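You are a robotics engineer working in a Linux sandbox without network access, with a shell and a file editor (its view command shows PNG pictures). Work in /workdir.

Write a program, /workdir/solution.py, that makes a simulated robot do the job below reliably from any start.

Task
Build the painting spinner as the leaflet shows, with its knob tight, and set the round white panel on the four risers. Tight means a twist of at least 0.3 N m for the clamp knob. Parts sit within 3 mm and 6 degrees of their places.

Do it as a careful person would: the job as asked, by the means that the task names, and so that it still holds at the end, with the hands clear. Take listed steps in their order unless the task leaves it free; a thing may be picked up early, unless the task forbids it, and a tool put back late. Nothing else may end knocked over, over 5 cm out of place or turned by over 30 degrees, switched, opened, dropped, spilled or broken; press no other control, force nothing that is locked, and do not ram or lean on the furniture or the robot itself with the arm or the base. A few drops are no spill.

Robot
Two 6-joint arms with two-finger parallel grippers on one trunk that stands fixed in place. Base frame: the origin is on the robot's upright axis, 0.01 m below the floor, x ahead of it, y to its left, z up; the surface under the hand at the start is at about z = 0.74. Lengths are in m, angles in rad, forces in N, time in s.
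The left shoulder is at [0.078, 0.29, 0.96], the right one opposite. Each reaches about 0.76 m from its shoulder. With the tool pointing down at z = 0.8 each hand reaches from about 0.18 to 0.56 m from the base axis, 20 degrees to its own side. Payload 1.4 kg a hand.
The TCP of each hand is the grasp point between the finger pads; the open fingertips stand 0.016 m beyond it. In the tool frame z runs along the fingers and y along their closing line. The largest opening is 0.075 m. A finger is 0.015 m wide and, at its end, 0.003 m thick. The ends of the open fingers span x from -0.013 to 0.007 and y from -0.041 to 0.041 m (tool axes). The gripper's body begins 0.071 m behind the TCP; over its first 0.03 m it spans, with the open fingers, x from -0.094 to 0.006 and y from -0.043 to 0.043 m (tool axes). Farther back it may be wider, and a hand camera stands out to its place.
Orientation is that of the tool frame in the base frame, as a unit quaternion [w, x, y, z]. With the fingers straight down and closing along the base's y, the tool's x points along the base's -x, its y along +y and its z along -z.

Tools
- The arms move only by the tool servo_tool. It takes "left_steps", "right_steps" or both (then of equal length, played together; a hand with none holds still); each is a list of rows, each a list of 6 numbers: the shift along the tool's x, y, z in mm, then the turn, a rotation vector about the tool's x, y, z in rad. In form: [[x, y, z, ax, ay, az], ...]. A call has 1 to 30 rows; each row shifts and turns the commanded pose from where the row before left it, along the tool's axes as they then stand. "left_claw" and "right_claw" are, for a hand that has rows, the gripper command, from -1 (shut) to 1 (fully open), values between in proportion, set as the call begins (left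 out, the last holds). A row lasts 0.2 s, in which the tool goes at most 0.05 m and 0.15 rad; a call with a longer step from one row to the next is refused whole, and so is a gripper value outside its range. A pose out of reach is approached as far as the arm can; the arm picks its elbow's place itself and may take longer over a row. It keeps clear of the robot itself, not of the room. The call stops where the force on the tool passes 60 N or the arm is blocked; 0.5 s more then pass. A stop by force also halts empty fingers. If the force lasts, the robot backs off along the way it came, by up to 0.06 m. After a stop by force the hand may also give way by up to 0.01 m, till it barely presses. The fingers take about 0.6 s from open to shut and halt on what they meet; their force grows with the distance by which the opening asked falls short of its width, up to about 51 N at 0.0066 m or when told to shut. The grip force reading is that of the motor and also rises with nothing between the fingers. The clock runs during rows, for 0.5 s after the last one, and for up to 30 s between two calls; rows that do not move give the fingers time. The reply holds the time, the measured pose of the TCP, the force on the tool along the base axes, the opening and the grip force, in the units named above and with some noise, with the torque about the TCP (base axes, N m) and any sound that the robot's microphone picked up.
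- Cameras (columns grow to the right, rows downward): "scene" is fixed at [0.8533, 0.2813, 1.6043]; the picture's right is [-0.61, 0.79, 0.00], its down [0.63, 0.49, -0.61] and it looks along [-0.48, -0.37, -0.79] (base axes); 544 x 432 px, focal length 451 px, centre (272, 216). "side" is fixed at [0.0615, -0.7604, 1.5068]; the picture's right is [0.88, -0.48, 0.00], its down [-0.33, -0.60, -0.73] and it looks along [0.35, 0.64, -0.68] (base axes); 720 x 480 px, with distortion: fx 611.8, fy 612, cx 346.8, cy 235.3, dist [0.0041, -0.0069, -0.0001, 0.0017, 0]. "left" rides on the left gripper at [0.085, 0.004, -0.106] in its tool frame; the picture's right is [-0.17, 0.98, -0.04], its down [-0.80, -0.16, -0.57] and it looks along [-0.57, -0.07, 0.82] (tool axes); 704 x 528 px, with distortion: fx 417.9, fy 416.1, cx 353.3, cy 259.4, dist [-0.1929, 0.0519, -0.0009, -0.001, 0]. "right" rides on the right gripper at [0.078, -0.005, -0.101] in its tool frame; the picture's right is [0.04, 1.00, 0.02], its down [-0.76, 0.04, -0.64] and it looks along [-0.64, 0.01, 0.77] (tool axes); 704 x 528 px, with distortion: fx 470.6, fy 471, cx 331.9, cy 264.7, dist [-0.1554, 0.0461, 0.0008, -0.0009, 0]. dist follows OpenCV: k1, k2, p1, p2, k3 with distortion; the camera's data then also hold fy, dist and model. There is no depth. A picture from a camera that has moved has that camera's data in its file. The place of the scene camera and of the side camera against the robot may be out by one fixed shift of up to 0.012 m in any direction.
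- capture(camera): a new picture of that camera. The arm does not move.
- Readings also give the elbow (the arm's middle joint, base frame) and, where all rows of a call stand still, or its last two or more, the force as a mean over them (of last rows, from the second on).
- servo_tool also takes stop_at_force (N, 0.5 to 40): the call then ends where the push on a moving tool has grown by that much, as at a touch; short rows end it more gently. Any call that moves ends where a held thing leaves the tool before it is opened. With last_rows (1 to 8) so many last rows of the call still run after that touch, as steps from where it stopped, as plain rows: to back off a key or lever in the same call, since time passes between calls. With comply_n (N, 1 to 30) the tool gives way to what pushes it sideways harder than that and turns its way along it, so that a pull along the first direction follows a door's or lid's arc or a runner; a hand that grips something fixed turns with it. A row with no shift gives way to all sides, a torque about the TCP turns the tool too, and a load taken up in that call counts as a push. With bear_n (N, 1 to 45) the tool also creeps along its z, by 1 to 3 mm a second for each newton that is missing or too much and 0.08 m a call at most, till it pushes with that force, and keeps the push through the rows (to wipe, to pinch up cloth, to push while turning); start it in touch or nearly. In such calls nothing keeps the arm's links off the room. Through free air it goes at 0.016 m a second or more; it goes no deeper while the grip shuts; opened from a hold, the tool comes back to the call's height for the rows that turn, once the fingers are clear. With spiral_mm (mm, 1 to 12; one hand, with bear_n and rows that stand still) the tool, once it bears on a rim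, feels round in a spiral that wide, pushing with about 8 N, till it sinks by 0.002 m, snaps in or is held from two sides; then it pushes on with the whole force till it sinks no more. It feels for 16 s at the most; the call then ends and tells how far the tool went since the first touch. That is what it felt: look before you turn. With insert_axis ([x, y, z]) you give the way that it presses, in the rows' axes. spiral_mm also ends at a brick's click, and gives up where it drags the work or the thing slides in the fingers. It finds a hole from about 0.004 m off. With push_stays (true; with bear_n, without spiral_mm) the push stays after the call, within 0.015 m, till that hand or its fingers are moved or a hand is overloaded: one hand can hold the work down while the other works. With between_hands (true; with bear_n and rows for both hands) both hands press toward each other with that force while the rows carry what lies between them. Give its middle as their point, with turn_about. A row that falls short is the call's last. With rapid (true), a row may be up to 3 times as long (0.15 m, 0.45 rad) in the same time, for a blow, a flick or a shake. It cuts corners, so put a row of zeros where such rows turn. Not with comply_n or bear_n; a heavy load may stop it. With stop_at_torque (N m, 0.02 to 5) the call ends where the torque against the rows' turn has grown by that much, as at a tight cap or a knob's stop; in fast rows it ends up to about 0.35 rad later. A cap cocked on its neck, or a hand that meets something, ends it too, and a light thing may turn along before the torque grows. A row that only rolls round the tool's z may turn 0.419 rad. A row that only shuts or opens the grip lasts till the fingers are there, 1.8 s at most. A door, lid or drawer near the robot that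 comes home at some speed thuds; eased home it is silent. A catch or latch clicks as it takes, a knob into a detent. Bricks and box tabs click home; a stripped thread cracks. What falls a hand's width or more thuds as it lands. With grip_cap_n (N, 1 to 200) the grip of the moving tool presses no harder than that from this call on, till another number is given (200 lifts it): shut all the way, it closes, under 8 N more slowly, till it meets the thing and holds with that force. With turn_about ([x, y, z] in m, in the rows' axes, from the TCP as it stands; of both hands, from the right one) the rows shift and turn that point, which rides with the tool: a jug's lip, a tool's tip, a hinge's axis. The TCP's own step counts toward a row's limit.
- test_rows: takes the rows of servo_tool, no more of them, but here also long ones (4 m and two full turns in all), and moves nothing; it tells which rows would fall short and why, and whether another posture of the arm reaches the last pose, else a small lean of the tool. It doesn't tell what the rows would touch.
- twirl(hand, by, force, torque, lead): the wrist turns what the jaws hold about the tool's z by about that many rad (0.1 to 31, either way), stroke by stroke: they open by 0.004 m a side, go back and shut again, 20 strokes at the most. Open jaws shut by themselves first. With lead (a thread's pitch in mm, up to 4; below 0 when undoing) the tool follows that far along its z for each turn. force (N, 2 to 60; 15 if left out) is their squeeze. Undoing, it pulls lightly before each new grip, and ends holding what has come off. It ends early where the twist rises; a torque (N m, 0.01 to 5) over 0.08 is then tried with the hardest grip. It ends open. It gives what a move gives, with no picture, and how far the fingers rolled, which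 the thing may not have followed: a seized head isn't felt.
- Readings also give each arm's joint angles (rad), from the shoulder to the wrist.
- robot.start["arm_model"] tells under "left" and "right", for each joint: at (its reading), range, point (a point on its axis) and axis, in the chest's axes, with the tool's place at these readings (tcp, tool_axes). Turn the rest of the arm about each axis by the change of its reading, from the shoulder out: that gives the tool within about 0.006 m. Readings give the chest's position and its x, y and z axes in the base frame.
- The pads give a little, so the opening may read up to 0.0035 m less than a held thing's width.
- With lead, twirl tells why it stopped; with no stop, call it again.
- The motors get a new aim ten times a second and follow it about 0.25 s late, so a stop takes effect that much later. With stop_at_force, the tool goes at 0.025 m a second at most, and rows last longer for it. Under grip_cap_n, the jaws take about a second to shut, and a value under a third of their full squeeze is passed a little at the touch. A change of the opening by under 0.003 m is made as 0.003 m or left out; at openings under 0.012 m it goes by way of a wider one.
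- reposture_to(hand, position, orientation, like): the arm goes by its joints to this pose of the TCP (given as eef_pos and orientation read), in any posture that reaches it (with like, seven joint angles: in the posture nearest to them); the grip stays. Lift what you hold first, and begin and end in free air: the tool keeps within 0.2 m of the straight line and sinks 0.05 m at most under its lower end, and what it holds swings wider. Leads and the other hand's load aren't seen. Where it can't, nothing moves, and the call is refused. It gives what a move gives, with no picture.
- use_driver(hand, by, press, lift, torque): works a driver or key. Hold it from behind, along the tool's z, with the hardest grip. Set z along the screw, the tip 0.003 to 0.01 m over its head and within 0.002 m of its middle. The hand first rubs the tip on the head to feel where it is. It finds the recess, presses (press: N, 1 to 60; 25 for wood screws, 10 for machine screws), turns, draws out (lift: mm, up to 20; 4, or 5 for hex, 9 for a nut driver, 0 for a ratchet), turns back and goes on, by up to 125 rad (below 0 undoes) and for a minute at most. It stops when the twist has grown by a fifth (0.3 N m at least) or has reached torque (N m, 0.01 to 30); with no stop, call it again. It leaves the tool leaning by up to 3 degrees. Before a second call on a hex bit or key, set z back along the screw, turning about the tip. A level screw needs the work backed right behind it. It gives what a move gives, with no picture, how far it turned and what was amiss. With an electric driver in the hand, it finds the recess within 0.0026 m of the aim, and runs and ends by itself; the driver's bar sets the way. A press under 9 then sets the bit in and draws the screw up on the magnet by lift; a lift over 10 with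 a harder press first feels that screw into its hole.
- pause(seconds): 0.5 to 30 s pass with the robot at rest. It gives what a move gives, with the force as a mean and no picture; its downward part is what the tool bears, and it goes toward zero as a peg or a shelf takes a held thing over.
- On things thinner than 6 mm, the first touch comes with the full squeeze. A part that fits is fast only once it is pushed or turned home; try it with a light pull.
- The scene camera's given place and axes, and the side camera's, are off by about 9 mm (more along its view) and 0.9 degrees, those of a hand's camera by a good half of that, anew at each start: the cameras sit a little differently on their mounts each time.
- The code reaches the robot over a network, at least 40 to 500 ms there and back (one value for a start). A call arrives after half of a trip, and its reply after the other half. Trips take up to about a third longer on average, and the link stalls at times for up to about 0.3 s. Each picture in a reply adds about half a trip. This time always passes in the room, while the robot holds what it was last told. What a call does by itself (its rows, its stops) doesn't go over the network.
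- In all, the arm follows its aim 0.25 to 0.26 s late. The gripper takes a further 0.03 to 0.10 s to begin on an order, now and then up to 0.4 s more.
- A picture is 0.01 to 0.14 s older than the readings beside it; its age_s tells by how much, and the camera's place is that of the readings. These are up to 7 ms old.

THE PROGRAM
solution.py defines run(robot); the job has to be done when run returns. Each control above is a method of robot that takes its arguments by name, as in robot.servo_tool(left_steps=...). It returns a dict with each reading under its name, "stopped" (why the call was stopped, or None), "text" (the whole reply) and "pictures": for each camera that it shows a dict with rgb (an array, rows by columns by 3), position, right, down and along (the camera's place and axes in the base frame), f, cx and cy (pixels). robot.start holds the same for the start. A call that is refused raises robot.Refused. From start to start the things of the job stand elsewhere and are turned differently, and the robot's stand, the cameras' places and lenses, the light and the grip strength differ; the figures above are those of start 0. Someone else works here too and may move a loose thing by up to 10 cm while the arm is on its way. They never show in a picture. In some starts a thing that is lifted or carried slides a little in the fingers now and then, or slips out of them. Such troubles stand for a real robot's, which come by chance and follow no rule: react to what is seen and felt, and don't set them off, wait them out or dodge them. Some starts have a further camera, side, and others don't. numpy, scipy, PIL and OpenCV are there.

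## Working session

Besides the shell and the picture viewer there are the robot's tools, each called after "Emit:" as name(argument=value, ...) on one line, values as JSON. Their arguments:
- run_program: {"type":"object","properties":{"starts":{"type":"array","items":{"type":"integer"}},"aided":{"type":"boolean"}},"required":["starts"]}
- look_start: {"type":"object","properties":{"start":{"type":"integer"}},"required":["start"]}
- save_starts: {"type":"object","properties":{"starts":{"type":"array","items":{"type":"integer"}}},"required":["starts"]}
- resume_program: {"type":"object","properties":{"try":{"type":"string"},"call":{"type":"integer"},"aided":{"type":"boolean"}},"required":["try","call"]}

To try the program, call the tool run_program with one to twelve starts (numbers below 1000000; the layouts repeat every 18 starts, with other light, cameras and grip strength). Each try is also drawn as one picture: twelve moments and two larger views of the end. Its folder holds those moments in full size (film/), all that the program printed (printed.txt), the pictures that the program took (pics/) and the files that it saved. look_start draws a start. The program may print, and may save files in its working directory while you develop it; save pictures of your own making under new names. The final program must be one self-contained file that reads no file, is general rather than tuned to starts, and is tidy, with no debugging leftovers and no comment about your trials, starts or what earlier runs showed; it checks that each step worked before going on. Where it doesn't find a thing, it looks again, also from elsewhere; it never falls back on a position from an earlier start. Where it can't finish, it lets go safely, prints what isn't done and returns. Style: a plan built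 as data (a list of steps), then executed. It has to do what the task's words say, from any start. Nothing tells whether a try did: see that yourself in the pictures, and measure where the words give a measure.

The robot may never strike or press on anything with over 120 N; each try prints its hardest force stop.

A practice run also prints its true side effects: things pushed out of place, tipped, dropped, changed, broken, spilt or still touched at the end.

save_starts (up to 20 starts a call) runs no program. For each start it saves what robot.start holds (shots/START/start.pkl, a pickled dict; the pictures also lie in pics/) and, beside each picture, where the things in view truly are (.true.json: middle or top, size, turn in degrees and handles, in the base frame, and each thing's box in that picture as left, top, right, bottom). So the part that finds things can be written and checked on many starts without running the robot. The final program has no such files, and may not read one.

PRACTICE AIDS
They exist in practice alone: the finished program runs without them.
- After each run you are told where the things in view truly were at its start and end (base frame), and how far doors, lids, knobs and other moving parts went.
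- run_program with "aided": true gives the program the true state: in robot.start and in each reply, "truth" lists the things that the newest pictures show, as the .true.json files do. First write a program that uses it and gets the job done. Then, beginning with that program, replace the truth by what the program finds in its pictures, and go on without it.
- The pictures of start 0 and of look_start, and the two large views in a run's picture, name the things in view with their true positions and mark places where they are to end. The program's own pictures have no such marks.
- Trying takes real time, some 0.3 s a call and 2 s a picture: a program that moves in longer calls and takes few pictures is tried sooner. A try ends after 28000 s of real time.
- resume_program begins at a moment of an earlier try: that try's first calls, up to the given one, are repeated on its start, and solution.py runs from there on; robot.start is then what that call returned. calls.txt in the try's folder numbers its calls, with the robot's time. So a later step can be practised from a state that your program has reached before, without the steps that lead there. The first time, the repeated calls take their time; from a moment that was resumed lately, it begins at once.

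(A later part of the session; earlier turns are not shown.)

```bash
cd /workdir && cat dev/v.py && cat src/80_build.py
```

```text
"""v.py RUN call... : full views with the believed parts drawn -> /tmp/a.png"""
import sys; sys.path.insert(0,'/workdir/dev')
exec(open('/workdir/dev/env.py').read())
K={k.name:k for k in list(globals().values()) if isinstance(k,Kind)}
ims=[]
for c in sys.argv[2:]:
    plain=c.endswith('p'); c=int(c.rstrip('p'))
    v=load_view('%s/views/%04d.pkl'%(sys.argv[1],c)); s=v.d['scale']; items=[(board_shape().finished(s),v.d['board'])]
    for n,at,held in v.d['parts']:
        if held: at=v.at@inverse(v.d['lens'])@inverse(v.d['grip'])
        if at is not None: items.append((Part(K[n],s).shape,at,(255,0,0) if held else (0,255,0)))
    im=show(v,[] if plain else items)[::-1,::-1].copy(); cv2.putText(im,str(c),(5,20),0,.7,(255,255,0),2); ims.append(im)
while len(ims)%2 and len(ims)>1: ims.append(0*ims[0])
cv2.imwrite('/tmp/a.png',np.vstack([np.hstack(ims[i:i+2]) for i in range(0,len(ims),2)])[...,::-1])


# ---------------------------------------------------------------- building

@dataclass
class Seat:
    """Where a part goes, at the kit's full size."""
    kind: Kind
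    height: float  # of its middle over the board
    rim: float  # how far above that it first meets its spindle, stud or hole
    give: float = 0  # how far that gives way under a light push
    short: float = 0  # how far above its seat it is let go, to keep the fingers clear


SEATS = {seat.kind: seat for seat in (
    Seat(COLLAR, 31, 65), Seat(BEARING, 45, 49), Seat(SHIELD, 56, 37), Seat(HUB, 92, 27), Seat(ARM, 106, 24),
    Seat(WASHER, 114.5, 10, short=3), Seat(KNOB, 124.5, 7.5), Seat(RISER, 127.5, 11, give=7), Seat(PANEL, 145, 14))}
FEELING = np.vstack([np.zeros((2, 3)), 1.6 * level(np.arange(5) * 144 * DEG)])  # where a part is tried, round its seat
TIGHT, AIMED_TWIST = .4, .55  # N m on the knob: the least that is accepted, and what is aimed at
ON_STUD = 10  # up to this height over its seat, the upper arm stays on the stud
PANEL_BITE = 16  # how far the tool's grasp point lies inside the panel's rim


class Builder(Hands):
    """The steps of the leaflet."""

    knob_turned = knob_twist = 0.
    panel_taken_at = None
    panel_doubted = False  # a look at the panel's edge may mislead, so a second look from above overrules it

    # ---- the spinner

    def all_of(self, kind, fitted=None):
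        return [part for part in self.parts if part.kind is kind and fitted in (None, part.fitted)]

    def stack(self):
        """The foot with all that is fitted to it."""
        return [part for part in self.parts if part.fitted or part.kind is FOOT]

    def rotor(self):
        return [part for part in self.parts if part.fitted and part.kind in (HUB, ARM, RISER)]

    def on_axis(self, height):
        """The pose on the spindle's axis at this height, turned with the hub."""
        yaw = heading(self.all_of(HUB)[0].at[:3, 0]) if self.rotor() else 0.
        return pose([*place(self.all_of(FOOT)[0].at)[:2], self.board[2, 3] + height * self.scale], yaw * Z)

    def note_turn(self, angle, parts=()):
        """Note that the rotor, or only some parts of it, have turned."""
        turn = about(place(self.on_axis(0)), angle * Z)
        for part in parts or self.rotor():
            part.at = turn @ part.at

    def joined(self, parts, height):
        """Several parts as one shape, with its pose on the spindle's axis."""
        frame, shape = self.on_axis(height), Shape()
        for part in parts:
            shape.join(part.shape, inverse(frame) @ part.at)
        return shape.finished(), frame

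    def sight_foot(self, views, reach):
        """Note where the foot has slid to, if it is in sight."""
        stack = self.stack()
        shape, frame = self.joined(stack[:1] if self.rotor() else stack, 10)
        others = self.in_sight(stack[:1] if self.rotor() else stack)
        slid = scan(views, shape, [frame], level_shifts(reach, 1.5), others)[0]
        found = best_fit(views, shape, [frame, slid], leeway([2, 2, .3], .1), others)
        trace("foot", found.score, found.count, gap(found.at, frame)[:3])  # dev
        if found.count < 80:
            return
        if found.score < .3:
            raise Trouble("the spinner's foot is not where it was")
        for part in stack:
            part.at = pose((place(found.at) - place(frame)) * [1, 1, 0]) @ part.at

    def sight_turn(self, parts, views, degrees, play):
        """Note by about which of some angles these parts have turned; they may seem shifted by some play."""
        (shape, frame), others = self.joined(parts, 106), self.in_sight(parts)
        turned = scan(views, shape, frame @ rolls(Z, degrees), level_shifts(play, 1.5), others)[0]
        found = best_fit(views, shape, [frame, turned], leeway(play / 3, [.1, .1, 4]), others)
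        trace("rotor", len(parts), found.score, found.count, gap(found.at, frame) * [1, 1, 1, 57, 57, 57], true_of("hub"))  # dev
        if found.evidence < .15:
            raise Trouble("the spinner is not as expected")
        self.note_turn(gap(found.at, frame)[5], parts)

    def sight_spinner(self, views, reach=12):
        """Note how the spinner stands, and correct the poses of the cameras and hands by what they see of it."""
        self.sight_foot(views, reach)
        if self.rotor():
            self.sight_turn(self.rotor(), views, span(90 if len(self.rotor()) == 2 else 45, 1.5), 1.5)
        (shape, frame), others = self.joined(self.stack(), 80), self.in_sight(self.stack())
        for view in views:
            aside = scan([view], shape, [frame], level_shifts(8, .7) @ view.at[:3, :3].T, others)[0]
            freedom = lever(view.at, frame) @ leeway(1.5, .4)
            fits = [fit([view], shape, guess, freedom, (*wide, 4, 3, 2, 1.5), others, frame)
                    for guess, wide in ((frame, ()), (frame, (14, 10, 7)), (aside, (7,)))]
            found = max(fits, key=lambda each: each.score)
            trace("  tie", view.arm.side, found.score, found.count, gap(found.at, frame) * [1, 1, 1, 57, 57, 57])  # dev
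            view.at = frame @ inverse(found.at) @ view.at
            if view.read is view.arm.read:
                view.arm.trim = gap(view.at @ inverse(view.arm.lens), view.arm.truly(view.read))
        for spoke in self.all_of(ARM, True) if len(views) > 1 else ():
            risers = [riser for riser in self.all_of(RISER, True) if abs((inverse(spoke.at) @ riser.at)[1, 3]) < 30]
            with suppress(Trouble):
                self.sight_turn([spoke, *risers], views, span(4, .5), .3)

    def find_spinner(self):
        """Look from several sides where the spinner stands; gives the pictures."""
        foot, *fitted = self.stack()
        views = self.look_from_sides(place(self.board if foot.lost else foot.at) + 30 * Z, 330)
        if not foot.lost:
            with suppress(Trouble):
                self.sight_spinner(views, 25)
                return views
        before = foot.at
        for part in fitted:
            part.lost = True
        try:
            self.search(foot)
        finally:
            for part in fitted:
                part.at, part.lost = pose((place(foot.at) - place(before)) * [1, 1, 0]) @ part.at, False
        views = self.look_from_sides(place(foot.at) + 30 * Z, 330)
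        self.sight_spinner(views)
        return views

    def refresh(self, part, view):
        if part.fitted:
            self.sight_spinner([view])
        else:
            super().refresh(part, view)

    def plan_spin(self, angle):
        """How to turn the rotor: by the knob, or before that is on, by an arm or the hub."""
        handle = (self.all_of(KNOB, True) or self.all_of(ARM, True) or self.all_of(HUB))[0]
        grips, drawbacks = handle.grips()
        grips, drawbacks = grips.reshape(-1, 4, 4), np.repeat(drawbacks, grips.shape[1])
        poses = about(place(self.on_axis(0)), np.linspace(0, angle, 4)[:, None] * Z) @ handle.at
        plans = [Carry()]
        for arm in self.arms:
            index, cost = cheapest(drawbacks + self.strain(arm, poses[:, None] @ grips, 35).max(0),
                                   lambda i: self.squeeze(arm, handle, handle.at, grips[i])[0])
            if index and not arm.load:
                plans.append(Carry(cost, handle, arm, grips[index], poses[-1]))
        return min(plans)

    def spin(self, angle):
        plan = self.plan_spin(angle)
        if not plan:
            raise Trouble("there is no way to turn the spinner")
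        arm, handle = plan.arm, plan.part
        trace("spin", angle / DEG, arm.side, plan.cost)  # dev
        self.reach_for(handle, arm, plan.grip)
        arm.open(0)
        arm.circle(arm.at, place(self.on_axis(0)), angle)
        self.note_turn(angle)
        arm.open(handle.width(plan.grip) + SPREADS[0])
        arm.glide(raised(arm.at, 35))
        self.sight_spinner([self.look(arm)])

    def with_best_turn(self, planner, angles):
        """A plan; first the rotor is turned, in one go or two, where that makes it much easier."""
        best, spins = planner(), []
        least = best.cost - 1.5
        for angle in np.outer(angles, (-DEG, DEG)).flat if self.rotor() else ():
            if best.cost > EASY - 1.5:
                self.note_turn(angle)
                plan, pieces = planner(), [angle] if abs(angle) < 100 * DEG else [angle / 2] * 2
                self.note_turn(-angle)
                if plan.cost < least and self.plan_spin(pieces[0]):
                    best, spins, least = plan, pieces, plan.cost
        for angle in spins:
            self.spin(angle)
        return planner() if spins else best

    # ---- fitting a part

    def places(self, part):
        """The poses in which a part would sit right, and what speaks against each."""
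        seat = self.on_axis(SEATS[part.kind].height)
        if part.kind is HUB:
            turns = np.arange(0, 360, 10)
            best = heading(place(seat) - self.nearer_arm(place(seat)).root) / DEG + 45
            return seat @ rolls(Z, turns), np.abs(wrap(turns - best, 90)) / 20
        if part.kind is ARM:
            slots = seat @ rolls(Z, (0, 90, 180, 270))
            lower = [each for each in self.all_of(ARM, True) if each is not part]
            return (slots[np.abs(slots[:, :3, 0] @ lower[0].at[:3, 0]) < .5] @ FLIP if lower else slots), 0.
        if part.kind is RISER:
            holes = [pose(place(seat) + sign * ARM_HOLES[1] * self.scale * spoke.at[:3, 0])
                     for spoke, sign in product(self.all_of(ARM), (-1, 1))]
            return np.concatenate([part.turns(hole) for hole in holes if all(
                norm(place(hole) - place(riser.at)) > 30 for riser in self.all_of(RISER, True))]), 0.
        return part.turns(seat), 0.

    def plan_fitting(self, part, at=None):
        if part.kind is KNOB:
            return self.plan(part, self.takings(part, at), self.stroke_starts, 30)
        seats, costs = self.places(part)
        return self.plan_to(part, seats, SEATS[part.kind].rim + 20, self.takings(part, at), costs)

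    def search(self, part):
        """A part that was lost near the spinner may have fallen onto it."""
        if part.kind is not FOOT and part.at is not None and norm((place(part.at) - place(self.on_axis(0)))[:2]) < 160:
            part.lost = True
            views, seat = self.find_spinner(), SEATS[part.kind]
            poses = self.places(part)[0][::24 if part.kind.sides == 24 else 1]
            if part.kind is ARM:
                yaw, pitch, roll = np.vstack([grid(span(9, 3), [0], (0, 90)), grid(span(3, 3), span(42, 2), [0])]).T
                poses = np.concatenate(poses[:len(poses) // 2, None] @ rolls(Z, yaw) @ rolls(Y, pitch) @ rolls(X, roll))
            shifts = grid(span(12, 2), span(12, 2), np.arange(0, seat.rim + 4, 2))
            guesses = scan(views, part.shape, poses, shifts, self.things())[:3]
            found = best_fit(views, part.shape, guesses, leeway(3, 6), self.things())
            trace_fit("fallen", views, part, found)  # dev
            if found.evidence > .3 and found.witnesses >= 2:
                part.at, part.lost = found.at, False
                return
        super().search(part)

    def next_part(self, kind):
        """The loose part of this kind to fit next.

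        That is the one in the hand, an arm that lies the right way up, or the farthest riser, which needs most room.
        """
        parts = self.all_of(kind, False)
        if self.all_of(FOOT)[0].lost:
            self.find_spinner()
        for part in parts:
            if part.lost:
                self.search(part)
        return max(parts, key=lambda part: (bool(self.holder(part)), part.at[0, 3] if kind is RISER else
                                            part.at[2, 2] * (1 if len(parts) > 1 else -1)))

    def fetch(self, kind):
        """A plan that takes a part to its seat. A part that lies awkwardly is first made easier to take."""
        for _ in range(5):
            part = self.next_part(kind)
            turns = {RISER: (20, 40, 60, 80, 10, 30, 50, 70, 90), ARM: (25, 45)}.get(kind, ())
            plan = self.with_best_turn(lambda: self.plan_fitting(part), turns)
            if kind is RISER and not plan:
                risers = [part] if self.holder(part) else self.all_of(RISER, False)
                plan = self.with_best_turn(lambda: min(map(self.plan_fitting, risers)), range(5, 181, 5))
            for bearable, planner in ((12 if kind is RISER else EASY, self.plan_detour), (15, self.plan_turning),
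                                      (10, self.plan_clearing), (15, self.plan_drag)):
                if plan.cost > bearable:
                    plan = min(plan, planner(part))
                    trace("fetch", kind.name, planner.__name__, plan.cost)  # dev
            plan = plan or self.with_best_turn(lambda: self.plan_detour(part), (25, 45))
            if not plan:
                break
            if not plan.action:
                return plan
            plan.action(plan)
        raise Trouble(f"there is no way to bring the {kind.name} to its place")

    def plan_detour(self, part):
        """How to put a part where it is easier to take to its seat, or at least more nearly upright."""
        return self.plan_aside(part, lambda at: min(
            self.plan_fitting(part, at).cost, 25 + 5 * tilt(at) * (not part.kind.reversible)))

    def plan_turning(self, part):
        """How to turn an arm over that lies the wrong way up. That has to be done anyway, so it counts as easy."""
        seats = self.places(part)[0]
        wrong = part.kind is ARM and dot(part.at[:3, 2], seats[0, :3, 2]) < .7
        plan = self.plan_pass(part, seats) if wrong else Carry()
        return plan and replace(plan, cost=EASY)

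    def plan_clearing(self, part):
        """How to make room for taking a part by putting a neighbour aside."""
        def onward(at):
            before, other.at = other.at, at
            cost = min(self.plan_fitting(part).cost, self.plan_detour(part).cost, 40 if apart < 30 else np.inf)
< truncated lines 288-397 >
....27):
                part.at, part.fitted, part.lost = found.at, False, found.score < .3
                raise Trouble(f"the {part.kind.name} doesn't sit in its place")

    def fit_part(self, kind):
        """Bring a part to its seat, unless it has slipped into it by itself."""
        self.next_part(kind)
        for part in self.all_of(kind, False):
            seats = self.places(part)[0]
            misses = norm(gap(seats, part.at) * [1, 1, 1, 20, 20, 10], axis=1)
            if misses.min() < 4 and not self.holder(part):
                return self.check_seated(part, seats[misses.argmin()])
        plan = self.fetch(kind)
        self.take(plan)
        return self.check_seated(plan.part, self.insert(plan.arm, plan.goal))

    def check_risers(self):
        """See that all risers still stand in their holes; one that was found missing is fitted again first."""
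        for _ in self.all_of(RISER, False):
            self.fit_part(RISER)
        self.inspect(*self.all_of(RISER))

    # ---- the knob

    def stroke_starts(self, arm, grips):
        """The knob's poses on the stud, the cheaper the farther each grip can turn it from there."""
        poses = self.on_axis(SEATS[KNOB].height) @ rolls(Z, -np.arange(36) * 10)
        free = np.isfinite(self.strain(arm, poses[:, None] @ grips, 8))
        steps = np.cumprod([np.roll(free, -i, 0) for i in range(22)], 0).sum(0)
        slant = 8 * ramp(np.pi - tilt(grips), 30 * DEG, 60 * DEG)
        return poses[:, None], np.where(steps > 6, 80 / np.maximum(steps, 1) - 80 / 22 + slant, np.inf)

    def plan_brace(self, plan, skips=(0, 30, 60, 90)):
        """Add to a plan for the knob where the other hand's fingers keep the cross from turning along.

        The strokes may begin later by some degrees, to leave room for that hand.
        """
        arm, helper, hub = plan.arm, self.other(plan.arm), self.on_axis(104)
        spoke, yaw, pitch = grid(range(0, 360, 90), span(90, 15), range(30, 75, 10)).T * DEG
        outward = level(heading(hub[:3, 0]) + spoke)
        ahead = np.cross(outward, Z)
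        tips = place(hub) + 128 * self.scale * outward + 29 * ahead
        braces = pose(tips) @ pointing(heading(tips - helper.root) + yaw, pitch) @ pose(-PAD)
        costs = self.strain(helper, braces, 40, 80 * DEG) / 3 + 3 * np.abs(dot(braces[:, :3, 2], ahead) + .2)

        def steps(i):
            if (self.room_at(helper, raised(braces[i], [0, 20, 40]), 0).min() < 4
                    or self.room_between(arm, q[:1], [(arm.hand(45), tools[:1])], raised(braces[i], 40))[0] < 18):
                return 0
            return np.cumprod(free & (self.room_between(arm, q, [(arm.hand(45), tools)], braces[i]) > 18)).sum()

        best = Carry()
        for skip in skips:
            goals = about(place(hub), -np.outer(skip + 10 * np.arange(23), DEG * Z)) @ plan.goal
            tools = goals @ plan.grip
            q = arm.joints(arm.reading(tools))
            free = (arm.slack(arm.joints(arm.reading(raised(tools, 8)))) > .04) & (arm.slack(q) > .04)
            least = 100 / max(free.cumprod().sum(), 1)
            index, _ = cheapest(costs, lambda i: 100 / max(steps(i) - 1, .1) - least, 120)
            stroke = (steps(*index) - 1) * 10 * DEG if index else 0
            if stroke > max(best.stroke, 55 * DEG):
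                trace("brace", steps(*index), skip, spoke[index] / DEG, yaw[index] / DEG, pitch[index] / DEG)  # dev
                bracing = Carry(0., arm=helper, goal=braces[index])
                best = replace(plan, cost=0., goal=goals[0], second=bracing, stroke=stroke)
            if best.stroke > 95 * DEG:
                break
        return best

    def stroke(self, arm, tool, length):
        """Turn the gripped knob clockwise, in steps that shrink as the twist rises; gives the angle turned."""
        middle, turned, idle = place(self.on_axis(0)), 0., np.clip(arm.moment[2], 0, .15)
        while turned < length and self.knob_twist < AIMED_TWIST:
            step = 50 if self.knob_turned < 3 * 360 * DEG else 25
            if self.knob_twist > .2:
                step = np.clip((AIMED_TWIST - self.knob_twist) * 45, 4, 15)
            step = min(step * DEG, length - turned)
            arm.circle(about(middle, -turned * Z) @ tool, middle, -step, 4 if self.knob_turned < 360 * DEG else 1)
            turned, self.knob_turned = turned + step, self.knob_turned + step
            torque = arm.moment + np.cross(place(arm.at) - middle, arm.force) / 1000
            self.knob_twist = max(self.knob_twist, torque[2] - idle)
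            trace("  turn", self.knob_turned / DEG, torque[2], idle, gap(arm.aim, arm.read) * [1, 1, 1, 57, 57, 57], arm.force, true_of("knob"), true_of("hub"))  # dev
        return turned

    def set_knob_on_stud(self, plan):
        """Take the knob and lower it till it bears on the stud; gives the tool's pose there."""
        arm, self.knob_turned, self.knob_twist = plan.arm, 0., 0.
        self.take(plan)
        self.hover(arm, plan.goal, 10)
        goal = self.line_up(arm, plan.goal)
        tool = about(place(goal), gap(plan.goal, goal)[5] * Z) @ goal @ arm.grip
        arm.descend(tool, 12)
        trace("hover", gap(arm.at, tool)[:3], true_of("knob"), true_of("hub"))  # dev
        arm.sink(tool, 1)
        return raised(tool, arm.height_over(tool))

    def screw_on_knob(self):
        """Set the knob on the stud and turn it tight, while the other hand holds the cross."""
        knob = self.all_of(KNOB)[0]
        unbraced = self.plan_fitting(knob) if knob.fitted else self.fetch(KNOB)
        plan = unbraced and self.with_best_turn(lambda: self.plan_brace(unbraced), (20, 45))
        if not plan:
            raise Trouble("there is no way to turn the knob and hold the cross")
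        arm, helper, width = plan.arm, plan.second.arm, knob.width(plan.grip)
        if knob.fitted:
            arm.open(width + 11)
            self.park(helper)
            self.travel(arm, raised(plan.goal @ plan.grip, 30))
            self.sight_spinner([self.look(arm)])
        else:
            start = self.set_knob_on_stud(plan)
        middle = plan.goal[:3, 3] = place(self.on_axis(SEATS[KNOB].height))
        plan = self.plan_brace(plan, [0]) or plan
        tool, brace = raised(plan.goal @ self.ideal_grip(knob, plan.grip), 2.5), plan.second.goal
        helper.open(0)
        self.travel(helper, raised(brace, 40))
        self.look(helper)
        helper.glide(brace)
        while self.knob_twist < AIMED_TWIST:
            if not arm.load:
                arm.glide(tool)
                arm.settle(tool, 1.5)
                arm.open(0)
                start = tool
            if not arm.holds(width) or self.knob_turned > 14 * 360 * DEG:
                knob.fitted, knob.lost = False, True
                raise Trouble("the knob doesn't take the thread")
            before = self.knob_twist
            turned = self.stroke(arm, start, plan.stroke)
            arm.load, knob.at, knob.fitted = None, plan.goal, True
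            arm.open(width + 11)
            arm.circle(about(middle, -turned * Z) @ raised(tool, 5), middle, turned)
            if min(before, self.knob_twist) > TIGHT:
                break
        arm.glide(raised(tool, 30))
        helper.glide(raised(brace, 40))
        self.note_turn(-5 * DEG)
        self.park(helper)
        self.inspect(knob)

    @staticmethod
    def ideal_grip(part, grip):
        """The planned grip that is most like an actual one."""
        grips = part.grips()[0].reshape(-1, 4, 4)
        nearest = grips[norm(gap(grips, grip)[:, 3:], axis=1).argmin()]
        return pose(turn=gap(grip, nearest)[5] * Z) @ nearest

    # ---- the panel

    def edge_grips(self, arm, panel, at, pivot):
        """The easiest way to hold the panel by its rim, turned to suit and tilted about a pivot as the wrist needs."""
        yaw, dip = grid(heading(place(at) - arm.root) + np.arange(10, 75, 3) * DEG, np.arange(0, 20, 1.5) * DEG).T
        poses, grip = pose(place(at), yaw[:, None] * Z), self.edge_grip(panel)
        tools, low = (poses @ about(point, dip[:, None] * Y) @ grip for point in (pivot, place(grip)))
        ways = np.stack([tools, raised(tools, 25), low, self.swung(arm, low, 25), self.swung(arm, low, 50)], 1)
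        slack = arm.slack(arm.joints(arm.reading(ways))).min(1)

        def tightness(i):
            room = self.room_at(arm, ways[i], 38, [panel]).min()
            return 4 * ramp(room, 16, 4) if room > 4 else np.inf

        costs = np.where(slack > .06, dip / (5 * DEG) + 2 * ramp(slack, .16, .06), np.inf)
        index, cost = cheapest(costs, tightness, 150)
        return Carry(cost, panel, arm, grip, poses[index] @ about(pivot, dip[index] * Y)) if index else Carry()

    @staticmethod
    def edge_grip(panel):
        return pose(turn=Y * np.pi / 2) @ pose((PANEL_BITE - panel.shape.size) * Z, Z * np.pi / 2)

    @staticmethod
    def swung(arm, tools, by):
        """Level tools drawn back as the arm swings about its shoulder, which leaves the wrist as it is."""
        here, there = place(tools) - arm.root, place(backed(tools, by)) - arm.root
        outward = level(heading(here)) * (norm(there[..., :2], axis=-1) - norm(here[..., :2], axis=-1))[..., None]
        return about(arm.root, (heading(there) - heading(here))[..., None] * Z) @ pose(outward) @ tools

    def take_panel(self, arm, panel):
        if panel.lost or not self.confirm(panel, self.look_from_sides(place(panel.at), 350), panel.at, 12):
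            self.search(panel)
        plan = self.edge_grips(arm, panel, panel.at, place(self.edge_grip(panel)))
        if not plan:
            raise Trouble("there is no way to take the panel")
        tool, before = plan.goal @ plan.grip, panel.at
        trace("take panel", plan.cost, tilt(plan.goal) / DEG, true_of("round"))  # dev
        self.park(self.other(arm))
        self.travel(arm, self.swung(arm, tool, 50))
        in_place = self.confirm(panel, [self.look(arm)], before) and norm(place(panel.at) - place(before)) < 18
        panel.at = before
        if not (in_place or self.panel_doubted):
            self.panel_doubted = True
            raise Trouble("the panel seems to have moved")
        arm.open(38)
        arm.glide(self.swung(arm, tool, 42))
        arm.glide(tool)
        arm.settle(tool, 1.5)
        shift = (place(arm.at) - place(tool)) * [1, 1, 0]
        arm.open(0)
        arm.load, arm.grip, arm.grip_is_bad = panel, inverse(plan.goal) @ pose(shift) @ tool, False
        panel.home, self.panel_taken_at = before, tool
        arm.swing(arm.joints(raised(arm.read, 30 + 110 * tilt(plan.goal))), 6)
        arm.allow_for_lag()
        trace("panel held", arm.opening, true_of("round"), place(arm.load_at), tilt(arm.load_at) / DEG)  # dev

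    def return_panel(self, arm):
        """Put the held panel back where it was taken."""
        panel, tool = arm.load, self.panel_taken_at
        self.park(self.other(arm))
        self.travel(arm, raised(tool, 30 + 110 * tilt(tool @ inverse(arm.grip))))
        arm.push(tool, 4)
        arm.load, panel.at = None, panel.home
        arm.open(38)
        arm.glide(self.swung(arm, tool, 50))

    def lay_panel(self):
        """Lay the panel between the risers' pins: far rim first, then the near rim is let down on the lower finger."""
        arm, watcher = self.arms
        panel, seat = self.all_of(PANEL)[0], self.on_axis(SEATS[PANEL].height)
        far_rim = np.array([panel.shape.size * np.sqrt(.5), 0, -panel.height / 2])
        plan = self.with_best_turn(lambda: self.edge_grips(arm, panel, seat, far_rim), (15, 30, 45))
        if not plan:
            raise Trouble("there is no way to lay the panel")
        if not arm.load:
            self.take_panel(arm, panel)
        self.park(watcher)
        self.travel(arm, raised(plan.goal @ arm.grip, 25))
        watcher.open(FULL_OPENING)
        views = []
        for yaw in (30, -30):
            self.face(watcher, place(seat), 380, yaw, 10)
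            views.append(self.look(watcher, at_load=True))
        self.sight_spinner(views)
        shift = (place(self.on_axis(0)) - place(seat)) * [1, 1, 0]
        guess = scan(views, panel.shape, [arm.load_at], grid(span(20, 2), span(20, 2), span(6, 2)))[0]
        found = fit(views, panel.shape, guess, leeway([3, 3, 1], [1, 1, .1]), (6, 4, 3, 2, 1.5), self.things())
        trace_fit("panel", views, panel, found, gap(found.at, arm.load_at) * [1, 1, 1, 57, 57, 57], [true_of("round"), true_of("hub")])  # dev
        if found.score < .35 or not arm.holds(panel.height):
            arm.grip_is_bad = self.unrest > .5
            raise Trouble("the panel is not in the fingers as expected")
        arm.grip = inverse(found.at) @ arm.at
        tool = pose(shift) @ plan.goal @ arm.grip
        if self.room_at(arm, tool[None], 38)[0] < 2:
            raise Trouble("a riser is in the hand's way")
        arm.descend(tool, 16)
        trace("hover", true_of("round"), true_of("hub"))  # dev
        arm.sink(tool, 0)
        trace("down", true_of("round"), true_of("hub"))  # dev
        dip = tilt(plan.goal)
        low = pose(place(plan.goal @ about(far_rim, -dip * Y) @ arm.grip) + shift - place(tool)) @ tool
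        arm.load, panel.at = None, seat
        arm.open(panel.height + 5 + 2 * PANEL_BITE * dip)
        arm.push(low, 4)
        trace("low", true_of("round"), true_of("hub"))  # dev
        arm.open(38)
        arm.glide(self.swung(arm, low, 50))
        self.check_seated(panel, pose(shift) @ seat)

    # ---- after trouble

    def recover(self):
        """Give up a load that isn't held right, bring both hands clear, and see how the spinner stands."""
        self.unrest += .5
        for arm in self.arms:
            if arm.load and not arm.holds():
                arm.load.at, arm.load.lost, arm.load = arm.load_at, True, None
            if not arm.load:
                arm.open(arm.opening + 15)
            with suppress(Trouble if self.unrest > 1 else NoWay):
                self.withdraw(arm)
        for arm in sorted(self.arms, key=lambda arm: arm.load is not None):
            if arm.load and (arm.grip_is_bad or not arm.holds(arm.load.width(arm.grip))):
                self.put_down(arm)
            self.park(arm)
        if self.parts:
            self.find_spinner()

    def put_down(self, arm):
        """Put down the hand's load, if it has one, without relying on how it sits in the fingers."""
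        part, arm.grip_is_bad = arm.load, True
        if part and part.kind is PANEL:
            self.return_panel(arm)
        elif part and (plan := self.plan_aside(part) or self.plan_aside(part, may_topple=True)):
            self.set_aside(plan)

    def finish(self):
        """Put down whatever is still held, and leave the hands clear."""
        for action, arm in product((self.withdraw, self.put_down, self.park), self.arms):
            with suppress(Trouble, self.robot.Refused):
                action(arm)
```

View /tmp/a.png

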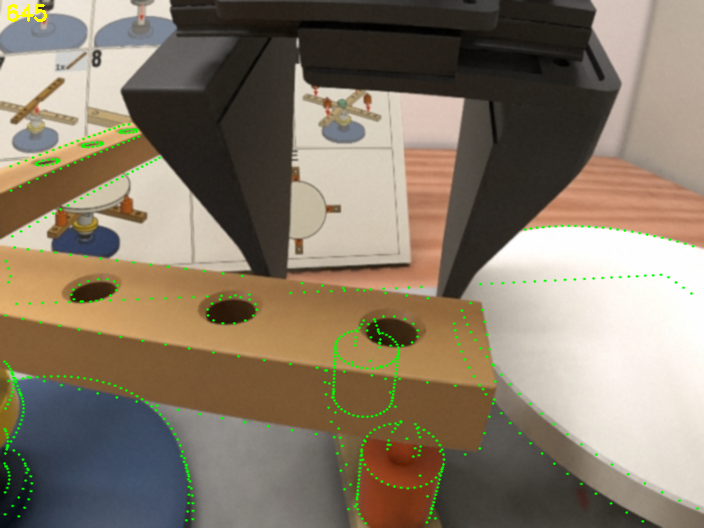

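```bash
cd /workdir && cat src/60_bench.py
```

```text
# ---------------------------------------------------------------- the bench

# First looks: a point on the board, the camera's distance, and the tool's yaw and pitch.
SURVEY = {
    "right": ((-20, 0, 380, 0, 0), (-20, -120, 330, 50, -10), (0, -320, 400, 40, 0), (0, -280, 350, 0, 0),
              (-20, -60, 300, -50, 10), (0, 0, 300, 0, 20), (0, 40, 280, 40, -10), (0, 160, 320, -20, 0),
              (0, 0, 280, -20, -20)),
    "left": ((-20, 100, 400, 0, 0), (0, 60, 320, -40, 10), (0, 120, 320, 50, 10), (0, 0, 330, 0, 20),
             (-110, 220, 300, 0, -10), (90, 250, 300, 0, -10), (90, 420, 300, -40, -10), (-110, 420, 300, -60, -10),
             (30, 480, 340, -80, -10), (-40, 470, 340, 0, -10)),
}


class Bench:
    """Where everything is, and how to move and look about among it."""

    TRUNK = trunk_shape()
    HAND_WOBBLE = leeway(.5, .15)  # what the arms' error model leaves unexplained
    BOARD_DOUBT = np.array([60, 60, 20, 1e-5, 1e-5, .2, .05])  # of its pose and the kit's scale

    def __init__(self, robot):
        self.robot = robot
        self.arms = [Arm(robot, side) for side in ("right", "left")]
        self.parts, self.sightings = [], []
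        self.surveyed = False
        self.put_board(pose((480, -120, 750)), .96)

    def put_board(self, at, scale):
        """Note the board's pose. The foot may slide, so it is a landmark only in the survey."""
        self.board, self.scale = at, scale
        self.board_shape = self.landmarks = board_shape().finished(scale)
        self.room_shape = room_shape(scale, clutter=0 if self.surveyed else 110)
        if not self.surveyed:
            self.landmarks = board_shape().join(foot_shape(), np.eye(4)).finished(scale)

    def on_board(self, point):
        return carry(self.board, self.scale * np.array([point], float))[0]

    def other(self, arm):
        return self.arms[arm is self.arms[0]]

    def things(self, without=()):
        """Shape and pose of the board and of the parts that lie about."""
        held = [arm.load for arm in self.arms]
        return [(self.board_shape, self.board)] + [
            (part.shape, part.at) for part in self.parts
            if not part.lost and part not in held and part not in without]

    def in_sight(self, without=()):
        """Shape and pose of all that may hide a thing from a camera, the hands apart."""
        return self.things(without) + [
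            (arm.load.shape, arm.load_at) for arm in self.arms if arm.load and arm.load not in without]

    # ---- moving

    def room_for(self, shape, poses, without=()):
        things = self.things(without) + [(self.room_shape, self.board)]
        return np.min([shape.apart(poses, *thing) for thing in things], axis=0)

    def room_at(self, arm, tools, opening=None, without=()):
        """The gap round the hand and the wrist at these tool poses."""
        hand, read = arm.hand(opening), arm.reading(tools)
        wrist = carry(tools @ inverse(read), arm.bones(arm.joints(read))[:, -3:])
        gaps = [shape.distance(carry(inverse(at), wrist)).min(1) - 42
                for shape, at in self.things() + [(self.room_shape, self.board)]]
        return np.min(gaps + [self.room_for(hand, tools, without), hand.apart(read, self.TRUNK, np.eye(4))], axis=0)

    def room_between(self, arm, q, shapes, other_at=None):
        """The gap to the other arm, for these joint angles and what the arm carries there."""
        other = self.other(arm)
        other_at = other.at if other_at is None else other_at
        own, theirs = arm.bones(q), other.bones(other.joints(other.reading(other_at)))
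        gaps = [norm(own[:, :, None] - theirs, axis=3).min((1, 2)) - 110,
                other.hand().distance(carry(inverse(other_at), own)).min(1) - 60]
        for shape, poses in shapes:
            gaps.append(shape.apart(poses, other.hand(), other_at, 50.) - 10)
            gaps.append(shape.distance(carry(inverse(poses), theirs)).min(1) - 60)
            if other.load:
                gaps.append(shape.apart(poses, other.load.shape, other_at @ inverse(other.grip)))
        return np.min(gaps, axis=0)

    def room_along(self, arm, start, goal):
        """The gap round the arm and its load on the way between two postures."""
        q = np.linspace(start, goal, 3 + int(np.abs((goal - start) * [30, 30, 25, 15, 15, 9]).max()))
        tools = nudged(arm.truly(arm.forward(q)), arm.trim)
        shapes = [(arm.hand(), tools)]
        if arm.load:
            shapes.append((arm.load.shape, tools @ inverse(arm.grip)))
        gaps = [self.room_at(arm, tools), self.room_between(arm, q, shapes)]
        return np.min(gaps + [self.room_for(*shape) for shape in shapes[1:]], axis=0)

    def retreats(self, arm, read, sideways):
        """Chains of postures that lead up and away from a reading, at once or after a step to the side."""
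        q, inward = arm.joints(read), -level(heading(place(read) - arm.root))
        shifts = np.array([[up * Z + back * inward] for up, back in ((50, 0), (60, 50), (120, 30), (150, 110))])
        reared = q - np.outer((10 * DEG, 22 * DEG), arm.signs[1] * np.eye(6)[1])
        tucked = np.r_[q[0], self.parked(arm)[1:5], q[5]]
        ways = list(arm.joints(pose(shifts) @ read))
        for far, direction in product((35, 70), level(np.arange(8) * 45 * DEG)) if sideways else ():
            ways.append(arm.joints(pose(far * direction + np.outer((5, 60, 110), Z)) @ read))
        ways = [way for way in ways if arm.slack(way).min() > .03]
        return [[q, *way] for way in ([], *ways, *reared[:, None], [tucked])]

    def parked(self, arm):
        yaw = np.sign(arm.root[1]) * 10 * DEG
        return arm.joints(pose(arm.root + 250 * level(yaw) + 70 * Z) @ pointing(yaw, 10 * DEG))

    def route(self, arm, read):
        """The shortest chain of postures to a reading that keeps well clear, or at least clear."""
        known = {}

        def is_clear(chain):
            for a, b in zip(chain, chain[1:]):
                if (*a, *b) not in known:
                    known[(*a, *b)] = self.room_along(arm, a, b)
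                gaps = known[(*a, *b)]
                needed, rise = margin, (1 if sideways else 4) * np.arange(len(gaps)) - 2
                if np.array_equal(a, starts[0][0]):
                    needed = np.minimum(needed, gaps[0] + rise)
                if np.array_equal(b, ends[0][0]):
                    needed = np.minimum(needed, gaps[-1] + rise[::-1])
                if (gaps < needed).any():
                    return False
            return True

        for margin, sideways in ((22, False), (12, False), (5, False), (14, True), (5, True)):
            starts, ends = self.retreats(arm, arm.aim, sideways), self.retreats(arm, read, sideways)
            pairs = [(out, back[::-1]) for out, back in product(starts, ends) if arm.slack(back[0]) > 0]
            pairs.sort(key=lambda pair: np.sqrt(norm(np.diff(pair[0] + pair[1], axis=0), axis=1)).sum())
            for out, back in pairs:
                if is_clear(out) and is_clear(back) and is_clear([out[-1], back[0]]):
                    return out[1:] + back
        raise NoWay(f"the {arm.side} arm has no clear way")

    def travel(self, arm, goal):
        """Bring the tool to a pose, round whatever is in the way."""
        for q in self.route(arm, arm.reading(goal)):
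            arm.swing(q)
        arm.allow_for_lag()

    def park(self, arm):
        goal = arm.truly(arm.forward(self.parked(arm)))
        if norm(place(goal) - place(arm.at)) > 20:
            self.travel(arm, goal)

    # ---- looking

    def face(self, arm, point, distance, yaw=0, pitch=0, drawback=lambda tool: 0):
        """Turn a camera to a point, as nearly as wished as there is reach and room; yaw and pitch are in degrees."""
        choices = grid(span(80, 20) * DEG, np.arange(-30, 41, 10) * DEG, distance * np.array([1, 1.2, 1.5, 2]))
        sight = unit(FINGER[2] + 8 * X - place(arm.lens))
        tools = (pose(point) @ pointing(heading(point - arm.root) + choices[:, 0], choices[:, 1])
                 @ pose(-place(arm.lens) - choices[:, 2:] * sight))
        costs = 3 * norm((choices - [yaw * DEG, pitch * DEG, distance]) * [1, 2, 1.5 / distance], axis=1)
        q = arm.joints(arm.reading(tools))
        costs[arm.slack(q) < .08] = np.inf
        extra = cache(lambda i: drawback(tools[i]) if self.room_along(arm, q[i], q[i]).min() >= 22 else np.inf)
        for _ in range(6):
            index, _ = cheapest(costs, extra, len(q))
            if index:
                with suppress(NoWay):
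                    return self.travel(arm, tools[index])
                costs[index] = np.inf
        raise NoWay(f"the {arm.side} arm can't get a view")

    def look_at(self, arm, point, *how):
        self.face(arm, point, *how)
        return self.look(arm)

    def look(self, arm, at_load=False):
        """Take a picture, and learn from the board in it where the hand truly is."""
        view = arm.picture()
        arm.trim = np.zeros(6)
        view.at = arm.at @ arm.lens
        for each in self.arms:
            view.mask(each.hand(), each.at)
            if each.load and not at_load:
                view.mask(each.load.shape, each.load_at)
        view.arm, view.read = arm, arm.read
        self.register(view)
        return view

    def fit_board(self, view, sway, others):
        """The board's pose in a picture, sought the more widely the less the arm is known and the worse it fits."""
        known = sum(sighting[0] is view.arm for sighting in self.sightings) >= 5
        freedom = sway @ leeway(3, .9) if known else sway @ leeway(12, 4) if self.sightings else leeway(22, [3, 3, 7])
        fits = [fit([view], self.landmarks, self.board, freedom, (*wide, 4, 3, 2, 1.5), others)
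                for wide in ((), (14, 10, 7))]
        if not known or max(found.score for found in fits) < .45:
            guess = spot_board(view, self.board, self.scale, freedom)
            expected = self.board if known else guess
            fits.append(fit([view], self.landmarks, guess, freedom, (6, 4, 3, 2, 1.5), others, expected))
        return max(fits, key=lambda each: each.score - .02 * norm(np.linalg.solve(freedom, gap(each.at, self.board))))

    def register(self, view):
        """Fit the board to a picture, and let that correct the arm's errors."""
        arm, others = view.arm, self.things()[1:]
        tool = view.at @ inverse(arm.lens)
        if arm.load:
            others.append((arm.load.shape, tool @ inverse(arm.grip)))
        found = self.fit_board(view, lever(tool, self.board), others)
        trim = np.zeros(6)
        if found.score > .4 and found.count > 30:
            certainty, wobble = found.certainty / 4, lever(tool, self.board) @ self.HAND_WOBBLE
            weight = np.linalg.solve(np.eye(6) + certainty @ wobble @ wobble.T, certainty)
            seen = untwist(inverse(view.at) @ found.at) / np.r_[[self.scale] * 3, 1, 1, 1]
            self.sightings.append((arm, view.read, seen, np.linalg.cholesky(weight + 1e-6 * np.eye(6))))
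            self.calibrate()
            shown = arm.truly(view.read) @ arm.lens @ pose(seen[:3] * self.scale, seen[3:])
            trim = self.HAND_WOBBLE @ wobble.T @ weight @ gap(self.board, shown)
        arm.trim = trim
        view.at = nudged(arm.truly(view.read), trim) @ arm.lens
        trace_view(self, view, found, gap(view.at @ inverse(arm.lens), tool))  # dev

    def calibrate(self):
        """Find the arms' errors, the board's pose and the kit's scale that explain all sightings."""
        count = len(Arm.ERROR_SIZE)
        sizes = np.r_[Arm.ERROR_SIZE, Arm.ERROR_SIZE, self.BOARD_DOUBT * (1e-4 if self.surveyed else 1)]
        values = np.r_[self.arms[0].errors, self.arms[1].errors, np.zeros(7)] / sizes
        for rounds in range(3):
            trials = (values + np.vstack([0 * values, 1e-3 * np.eye(len(values))]))[:, None] * sizes
            boards, scales, misses = nudged(self.board, trials[..., -7:-1]), self.scale + trials[..., -1:], []
            for index, arm in enumerate(self.arms):
                own = [sighting[1:] for sighting in self.sightings if sighting[0] is arm]
                if own:
                    read, seen, root = map(np.array, zip(*own))
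                    shown = (arm.truly(read, trials[..., index * count:(index + 1) * count])
                             @ arm.lens @ pose(seen[:, :3] * scales, seen[:, 3:]))
                    misses.append(np.einsum("tni,nij->tnj", gap(boards, shown), root))
            misses = np.concatenate(misses, 1)
            if rounds:
                misses /= np.sqrt(1 + dot(misses[0], misses[0]) / 25)[:, None]
            misses = misses.reshape(len(trials), -1)
            slopes = (misses[1:] - misses[0]) / 1e-3
            values = values - np.linalg.solve(slopes @ slopes.T + np.eye(len(values)), slopes @ misses[0] + values)
        self.arms[0].errors, self.arms[1].errors, change = np.split(values * sizes, [count, 2 * count])
        self.put_board(nudged(self.board, change[:6]), self.scale + change[6])

    def find_board(self):
        """Place the board roughly by its blue foot, in the first pictures or in further ones."""
        views = [View(picture) for picture in self.robot.start["pictures"].values()]
        for arm in self.arms:
            self.park(arm)
        for inward in (15, 35, 55, 0):
            spot, merit = spot_foot(views, place(self.board)[2])
            if merit > 1.4:
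                return self.put_board(pose(spot), self.scale)
            for arm in self.arms:
                q = self.parked(arm)
                arm.swing(q - np.sign(arm.root[1]) * inward * DEG * np.eye(6)[0])
                views.append(arm.picture())
                arm.swing(q)
        raise Trouble("the spinner's foot is not to be seen")

    def look_round(self):
        """Pictures of the whole table from many sides."""
        views = []
        for arm in self.arms:
            self.park(self.other(arm))
            for x, y, *how in SURVEY[arm.side]:
                views.append(self.look_at(arm, self.on_board((x, y, 0)), *how))
        return views

    def nearer_arm(self, point):
        return min(self.arms, key=lambda arm: norm(point - arm.root) + 1000 * (arm.load is not None))

    def look_from_sides(self, point, distance, pitch=0):
        """Pictures of a point from three sides."""
        arm = self.nearer_arm(point)
        self.park(self.other(arm))
        arm.open(FULL_OPENING)
        return [self.look_at(arm, point, distance, yaw, pitch) for yaw in (-40, 0, 40)]

    def survey(self):
        """Look over the table, and calibrate the arms by that."""
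        self.find_board()
        views = self.look_round()
        for view in views:
            self.sightings = [sighting for sighting in self.sightings if sighting[1] is not view.read]
            view.at = view.arm.truly(view.read) @ view.arm.lens
            self.register(view)
        for arm in self.arms:
            arm.trim = np.zeros(6)
            if sum(sighting[0] is arm for sighting in self.sightings) < 5:
                raise Trouble(f"the {arm.side} camera doesn't make out the board")
        self.surveyed = True
        self.put_board(self.board, self.scale)
        return views
```

```bash
cd /workdir && sed -n 283,402p src/80_build.py; W=170 dev/tr 043_start210 625 650 "zzz" | head -40; tail -30 runs/043_start210/printed.txt; ls runs/043_start210 runs/043_start210/states
```

```text
    def look_at_load(self, arm):
        return [self.look(each, at_load=True) for each in (arm, self.other(arm))]

    def line_up(self, arm, goal):
        """See the spinner and the held part with both cameras; gives the part's goal as it now stands."""
        views, before = self.look_at_load(arm), self.on_axis(0)
        self.sight_spinner(views)
        if not self.sight_load(arm, views):
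            arm.grip_is_bad = True
            raise Trouble(f"the {arm.load.kind.name} is not in the fingers as expected")
        goal = self.on_axis(0) @ inverse(before) @ goal
        if arm.load.kind is RISER:
            holes = place(self.places(arm.load)[0])
            goal[:3, 3] = holes[norm(holes - place(goal), axis=1).argmin()]
        trace("lined", gap(arm.load_at, goal)[:3], true_of(arm.load.kind.name.split()[-1], arm.load_at), true_of("foot"), true_of("hub"))  # dev
        return goal

    def hover(self, arm, goal, rim):
        """Bring the held part over its goal, with the other hand's camera looking on."""
        self.park(self.other(arm))
        self.travel(arm, raised(goal @ arm.grip, rim + 20))
        self.watch(arm, raised(goal @ arm.grip, [0, rim + 30]))

    def insert(self, arm, goal):
        """Lower the held part onto its spindle or into its hole, feeling round where it doesn't go in at once."""
        part = arm.load
        seat, notched = SEATS[part.kind], part.kind is ARM and goal[2, 2] < 0
        rim = (seat.rim - 7 * notched) * self.scale
        low = ON_STUD if notched else seat.short + 1.5
        entered = max(rim - seat.give - 9, low + 1.5)
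        self.hover(arm, goal, rim)
        for attempt, offset in enumerate(FEELING):
            goal = self.line_up(arm, goal)
            tool = pose(offset) @ goal @ arm.grip
            arm.descend(tool, rim + 4)
            trace("hover", gap(arm.at, tool)[:3], rim, true_of(part.kind.name.split()[-1], goal), true_of("foot"))  # dev
            for _ in range(3):
                arm.sink(tool, low, rim - 1, notched)
                stuck = arm.height_over(tool)
                if stuck < low + 1.5:
                    break
                trace("blocked", gap(arm.at, tool)[:3], true_of(part.kind.name.split()[-1], goal), true_of("foot"))  # dev
                if attempt or stuck < rim - 3:
                    arm.wiggle(place(goal), 2.5, 3 * DEG * (part.kind is ARM))
                    trace("wiggled", gap(arm.at, tool)[:3], arm.force, true_of(part.kind.name.split()[-1], goal), true_of("foot"))  # dev
                if arm.height_over(tool) > stuck - 2:
                    break
            if arm.height_over(tool) + seat.give * ramp(arm.force[2], 4, 8) < entered:
                goal = self.mesh(arm, goal) if notched else goal
                if not notched or gap(arm.load_at, goal)[2] < ON_STUD:
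                    self.let_go(arm, max(rim + 15, 35))
                    return goal
            arm.glide(raised(tool, rim + 20))
        arm.grip_is_bad = True
        raise Trouble(f"the {part.kind.name} doesn't go in")

    def mesh(self, arm, goal):
        """Work the upper arm into the lower one's notch. Where it catches, it may swing in the fingers, so look too."""
        for aside in ((0, 4), (0, -4), (3, 5), (-3, -5), (3, -5), (-3, 5), (0, 6), (0, -6)):
            arm.sink(goal @ arm.grip, .5, gently=True)
            if arm.height_over(goal @ arm.grip) < 4.5:
                goal = self.line_up(arm, goal)
                trace("meshed?", gap(arm.load_at, goal) * [1, 1, 1, 57, 57, 57], true_of("arm", arm.load_at))  # dev
                if gap(arm.load_at, goal)[2] < 3:
                    return goal
            arm.hop(goal @ arm.grip, goal[:3, :2] @ aside, ON_STUD)
            trace("hopped", aside, gap(arm.at, goal @ arm.grip)[:3], arm.force, true_of("arm", arm.load_at), true_of("foot"))  # dev
        return self.line_up(arm, goal)

    def check_seated(self, part, seat):
        """See that a part that was let go sits in its place; a part that sits elsewhere counts as loose again."""
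        part.at, part.fitted = seat, True
        with suppress(Trouble):
            views = [self.look(arm) for arm in self.arms]
            self.sight_spinner(views)
            if self.sits(part, self.fit_near_seat(part, views), .45 if part.kind is ARM else .35):
                return
        self.inspect(part)

    def fit_near_seat(self, part, views):
        """The best fit of a part in its seat, or caught somewhere above that; an arm may then be canted."""
        others, lifts = self.in_sight([part]), np.outer(np.arange(SEATS[part.kind].rim + 2), Z)
        cants = pose(turn=grid(span(9, 9), span(4, 2), [0]) * DEG) if part.kind is ARM else np.eye(4)[None]
        guesses = [part.at, *scan(views, part.shape, part.at @ cants, lifts, others)[:3]]
        found = best_fit(views, part.shape, guesses, leeway([.5, .5, 1], [1, 1, .5]), others, (4, 3, 2, 1.5))
        trace_fit("seated", views, part, found, gap(found.at, part.at) * [1, 1, 1, 57, 57, 57], [true_of(part.kind.name.split()[-1], part.at)])  # dev
        return found

    @staticmethod
    def sits(part, found, least_score):
        miss = gap(found.at, part.at)
        return found.score > least_score and norm(miss[:2]) < 2.5 and abs(miss[2]) < 2.5 and norm(miss[3:5]) < 5 * DEG

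    def inspect(self, *parts):
        """Look from several sides whether parts sit in their places."""
        views = self.find_spinner()
        for part in parts:
            found = self.fit_near_seat(part, views)
            if not self.sits(part, found, .27):
                part.at, part.fitted, part.lost = found.at, False, found.score < .3
                raise Trouble(f"the {part.kind.name} doesn't sit in its place")

    def fit_part(self, kind):
        """Bring a part to its seat, unless it has slipped into it by itself."""
        self.next_part(kind)
        for part in self.all_of(kind, False):
            seats = self.places(part)[0]
            misses = norm(gap(seats, part.at) * [1, 1, 1, 20, 20, 10], axis=1)
            if misses.min() < 4 and not self.holder(part):
                return self.check_seated(part, seats[misses.argmin()])
        plan = self.fetch(kind)
        self.take(plan)
        return self.check_seated(plan.part, self.insert(plan.arm, plan.goal))

    def check_risers(self):
        """See that all risers still stand in their holes; one that was found missing is fitted again first."""
        for _ in self.all_of(RISER, False):
            self.fit_part(RISER)
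        self.inspect(*self.all_of(RISER))
631 foot .66 534 [-1.81 2.66 .6]
631 rotor 3 .59 2036 [.12 .27 .48 -.1 -.1 -2.75] hu(570 -87 842 y-84 t0)
631 tie right .61 1105 [-.03 .46 1.05 -.26 -.09 -.02]
631 tie right .60 1111 [.06 -.15 .81 -.08 .03 0.]
631 tie right .61 1168 [-.29 -.03 .82 -.09 -.01 .12]
631 rotor 1 .65 890 [-.12 -.03 -.09 0 0. -.02] hu(570 -87 842 y-84 t0)
631 rotor 1 .70 748 [.03 -.08 -.07 .01 -.03 .04] hu(570 -87 842 y-84 t0)
631 fit#74 seated clamp knob sc .70 n300 [575.1 -98.1 872.9] tilt .2 [.01 -.1 .54 .04 .21 0.] ['kn(570 -87 873 y-125 t0)']
631 CHECKPOINT screw the clamp knob tight wall 2139 cpu 194 rss 346
631 spin 60.00 right 1.67
634 foot .73 32 [.88 .89 .08]
634 rotor 3 .55 582 [-.08 1.19 .6 -.17 -.06 -.11] hu(570 -87 842 y-84 t0)
634 tie right .56 820 [-.09 1.12 .64 -.18 -.06 -.01]
642 foot .60 11 [.28 1.19 .04]
642 rotor 3 .55 509 [.18 .33 .78 -.05 -.11 -.23] hu(570 -88 842 y-24 t0)
642 tie right .51 667 [.15 .17 .9 -.06 -.13 -.03]
642 take riser right 6.67 lean 24.02 24.00
645 fit#75 confirm riser sc .00 n0 [598.4 -244.9 783.] tilt .0 [-6. -6. 0.] [.03]
645 TROUBLE set riser 1 in its arm's middle hole the riser is not where it was ['fit_part', 'take', 'reach_for', 'approach', 'refresh', 'refresh']
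645 CHECKPOINT trouble wall 2186 cpu 202 rss 346
Could not yet set riser 1 in its arm's middle hole: the riser is not where it was
Could not yet set riser 1 in its arm's middle hole: the riser is not where it was
Could not yet set riser 1 in its arm's middle hole: the riser is not where it was
Could not yet set riser 1 in its arm's middle hole: the riser is not where it was
Could not yet set riser 1 in its arm's middle hole: the riser is not where it was
Could not yet set riser 1 in its arm's middle hole: the riser is not where it was
Could not yet set riser 1 in its arm's middle hole: the riser is not where it was
Could not yet set riser 1 in its arm's middle hole: the riser is not where it was
Could not yet set riser 1 in its arm's middle hole: the riser is not where it was
Not done: set riser 1 in its arm's middle hole; set riser 2 in its arm's middle hole; set riser 3 in its arm's middle hole; set riser 4 in its arm's middle hole; see that all four risers stand; lay the panel on the risers
runs/043_start210:
calls.txt
film
film.png
fits
pics
printed.txt
servo.pkl
solution.py
states
trace.txt
views

runs/043_start210/states:
153.pkl
209.pkl
266.pkl
300.pkl
418.pkl
43.pkl
446.pkl
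631.pkl
645.pkl
672.pkl
699.pkl
726.pkl
753.pkl
780.pkl
806.pkl
81.pkl
832.pkl
858.pkl
```

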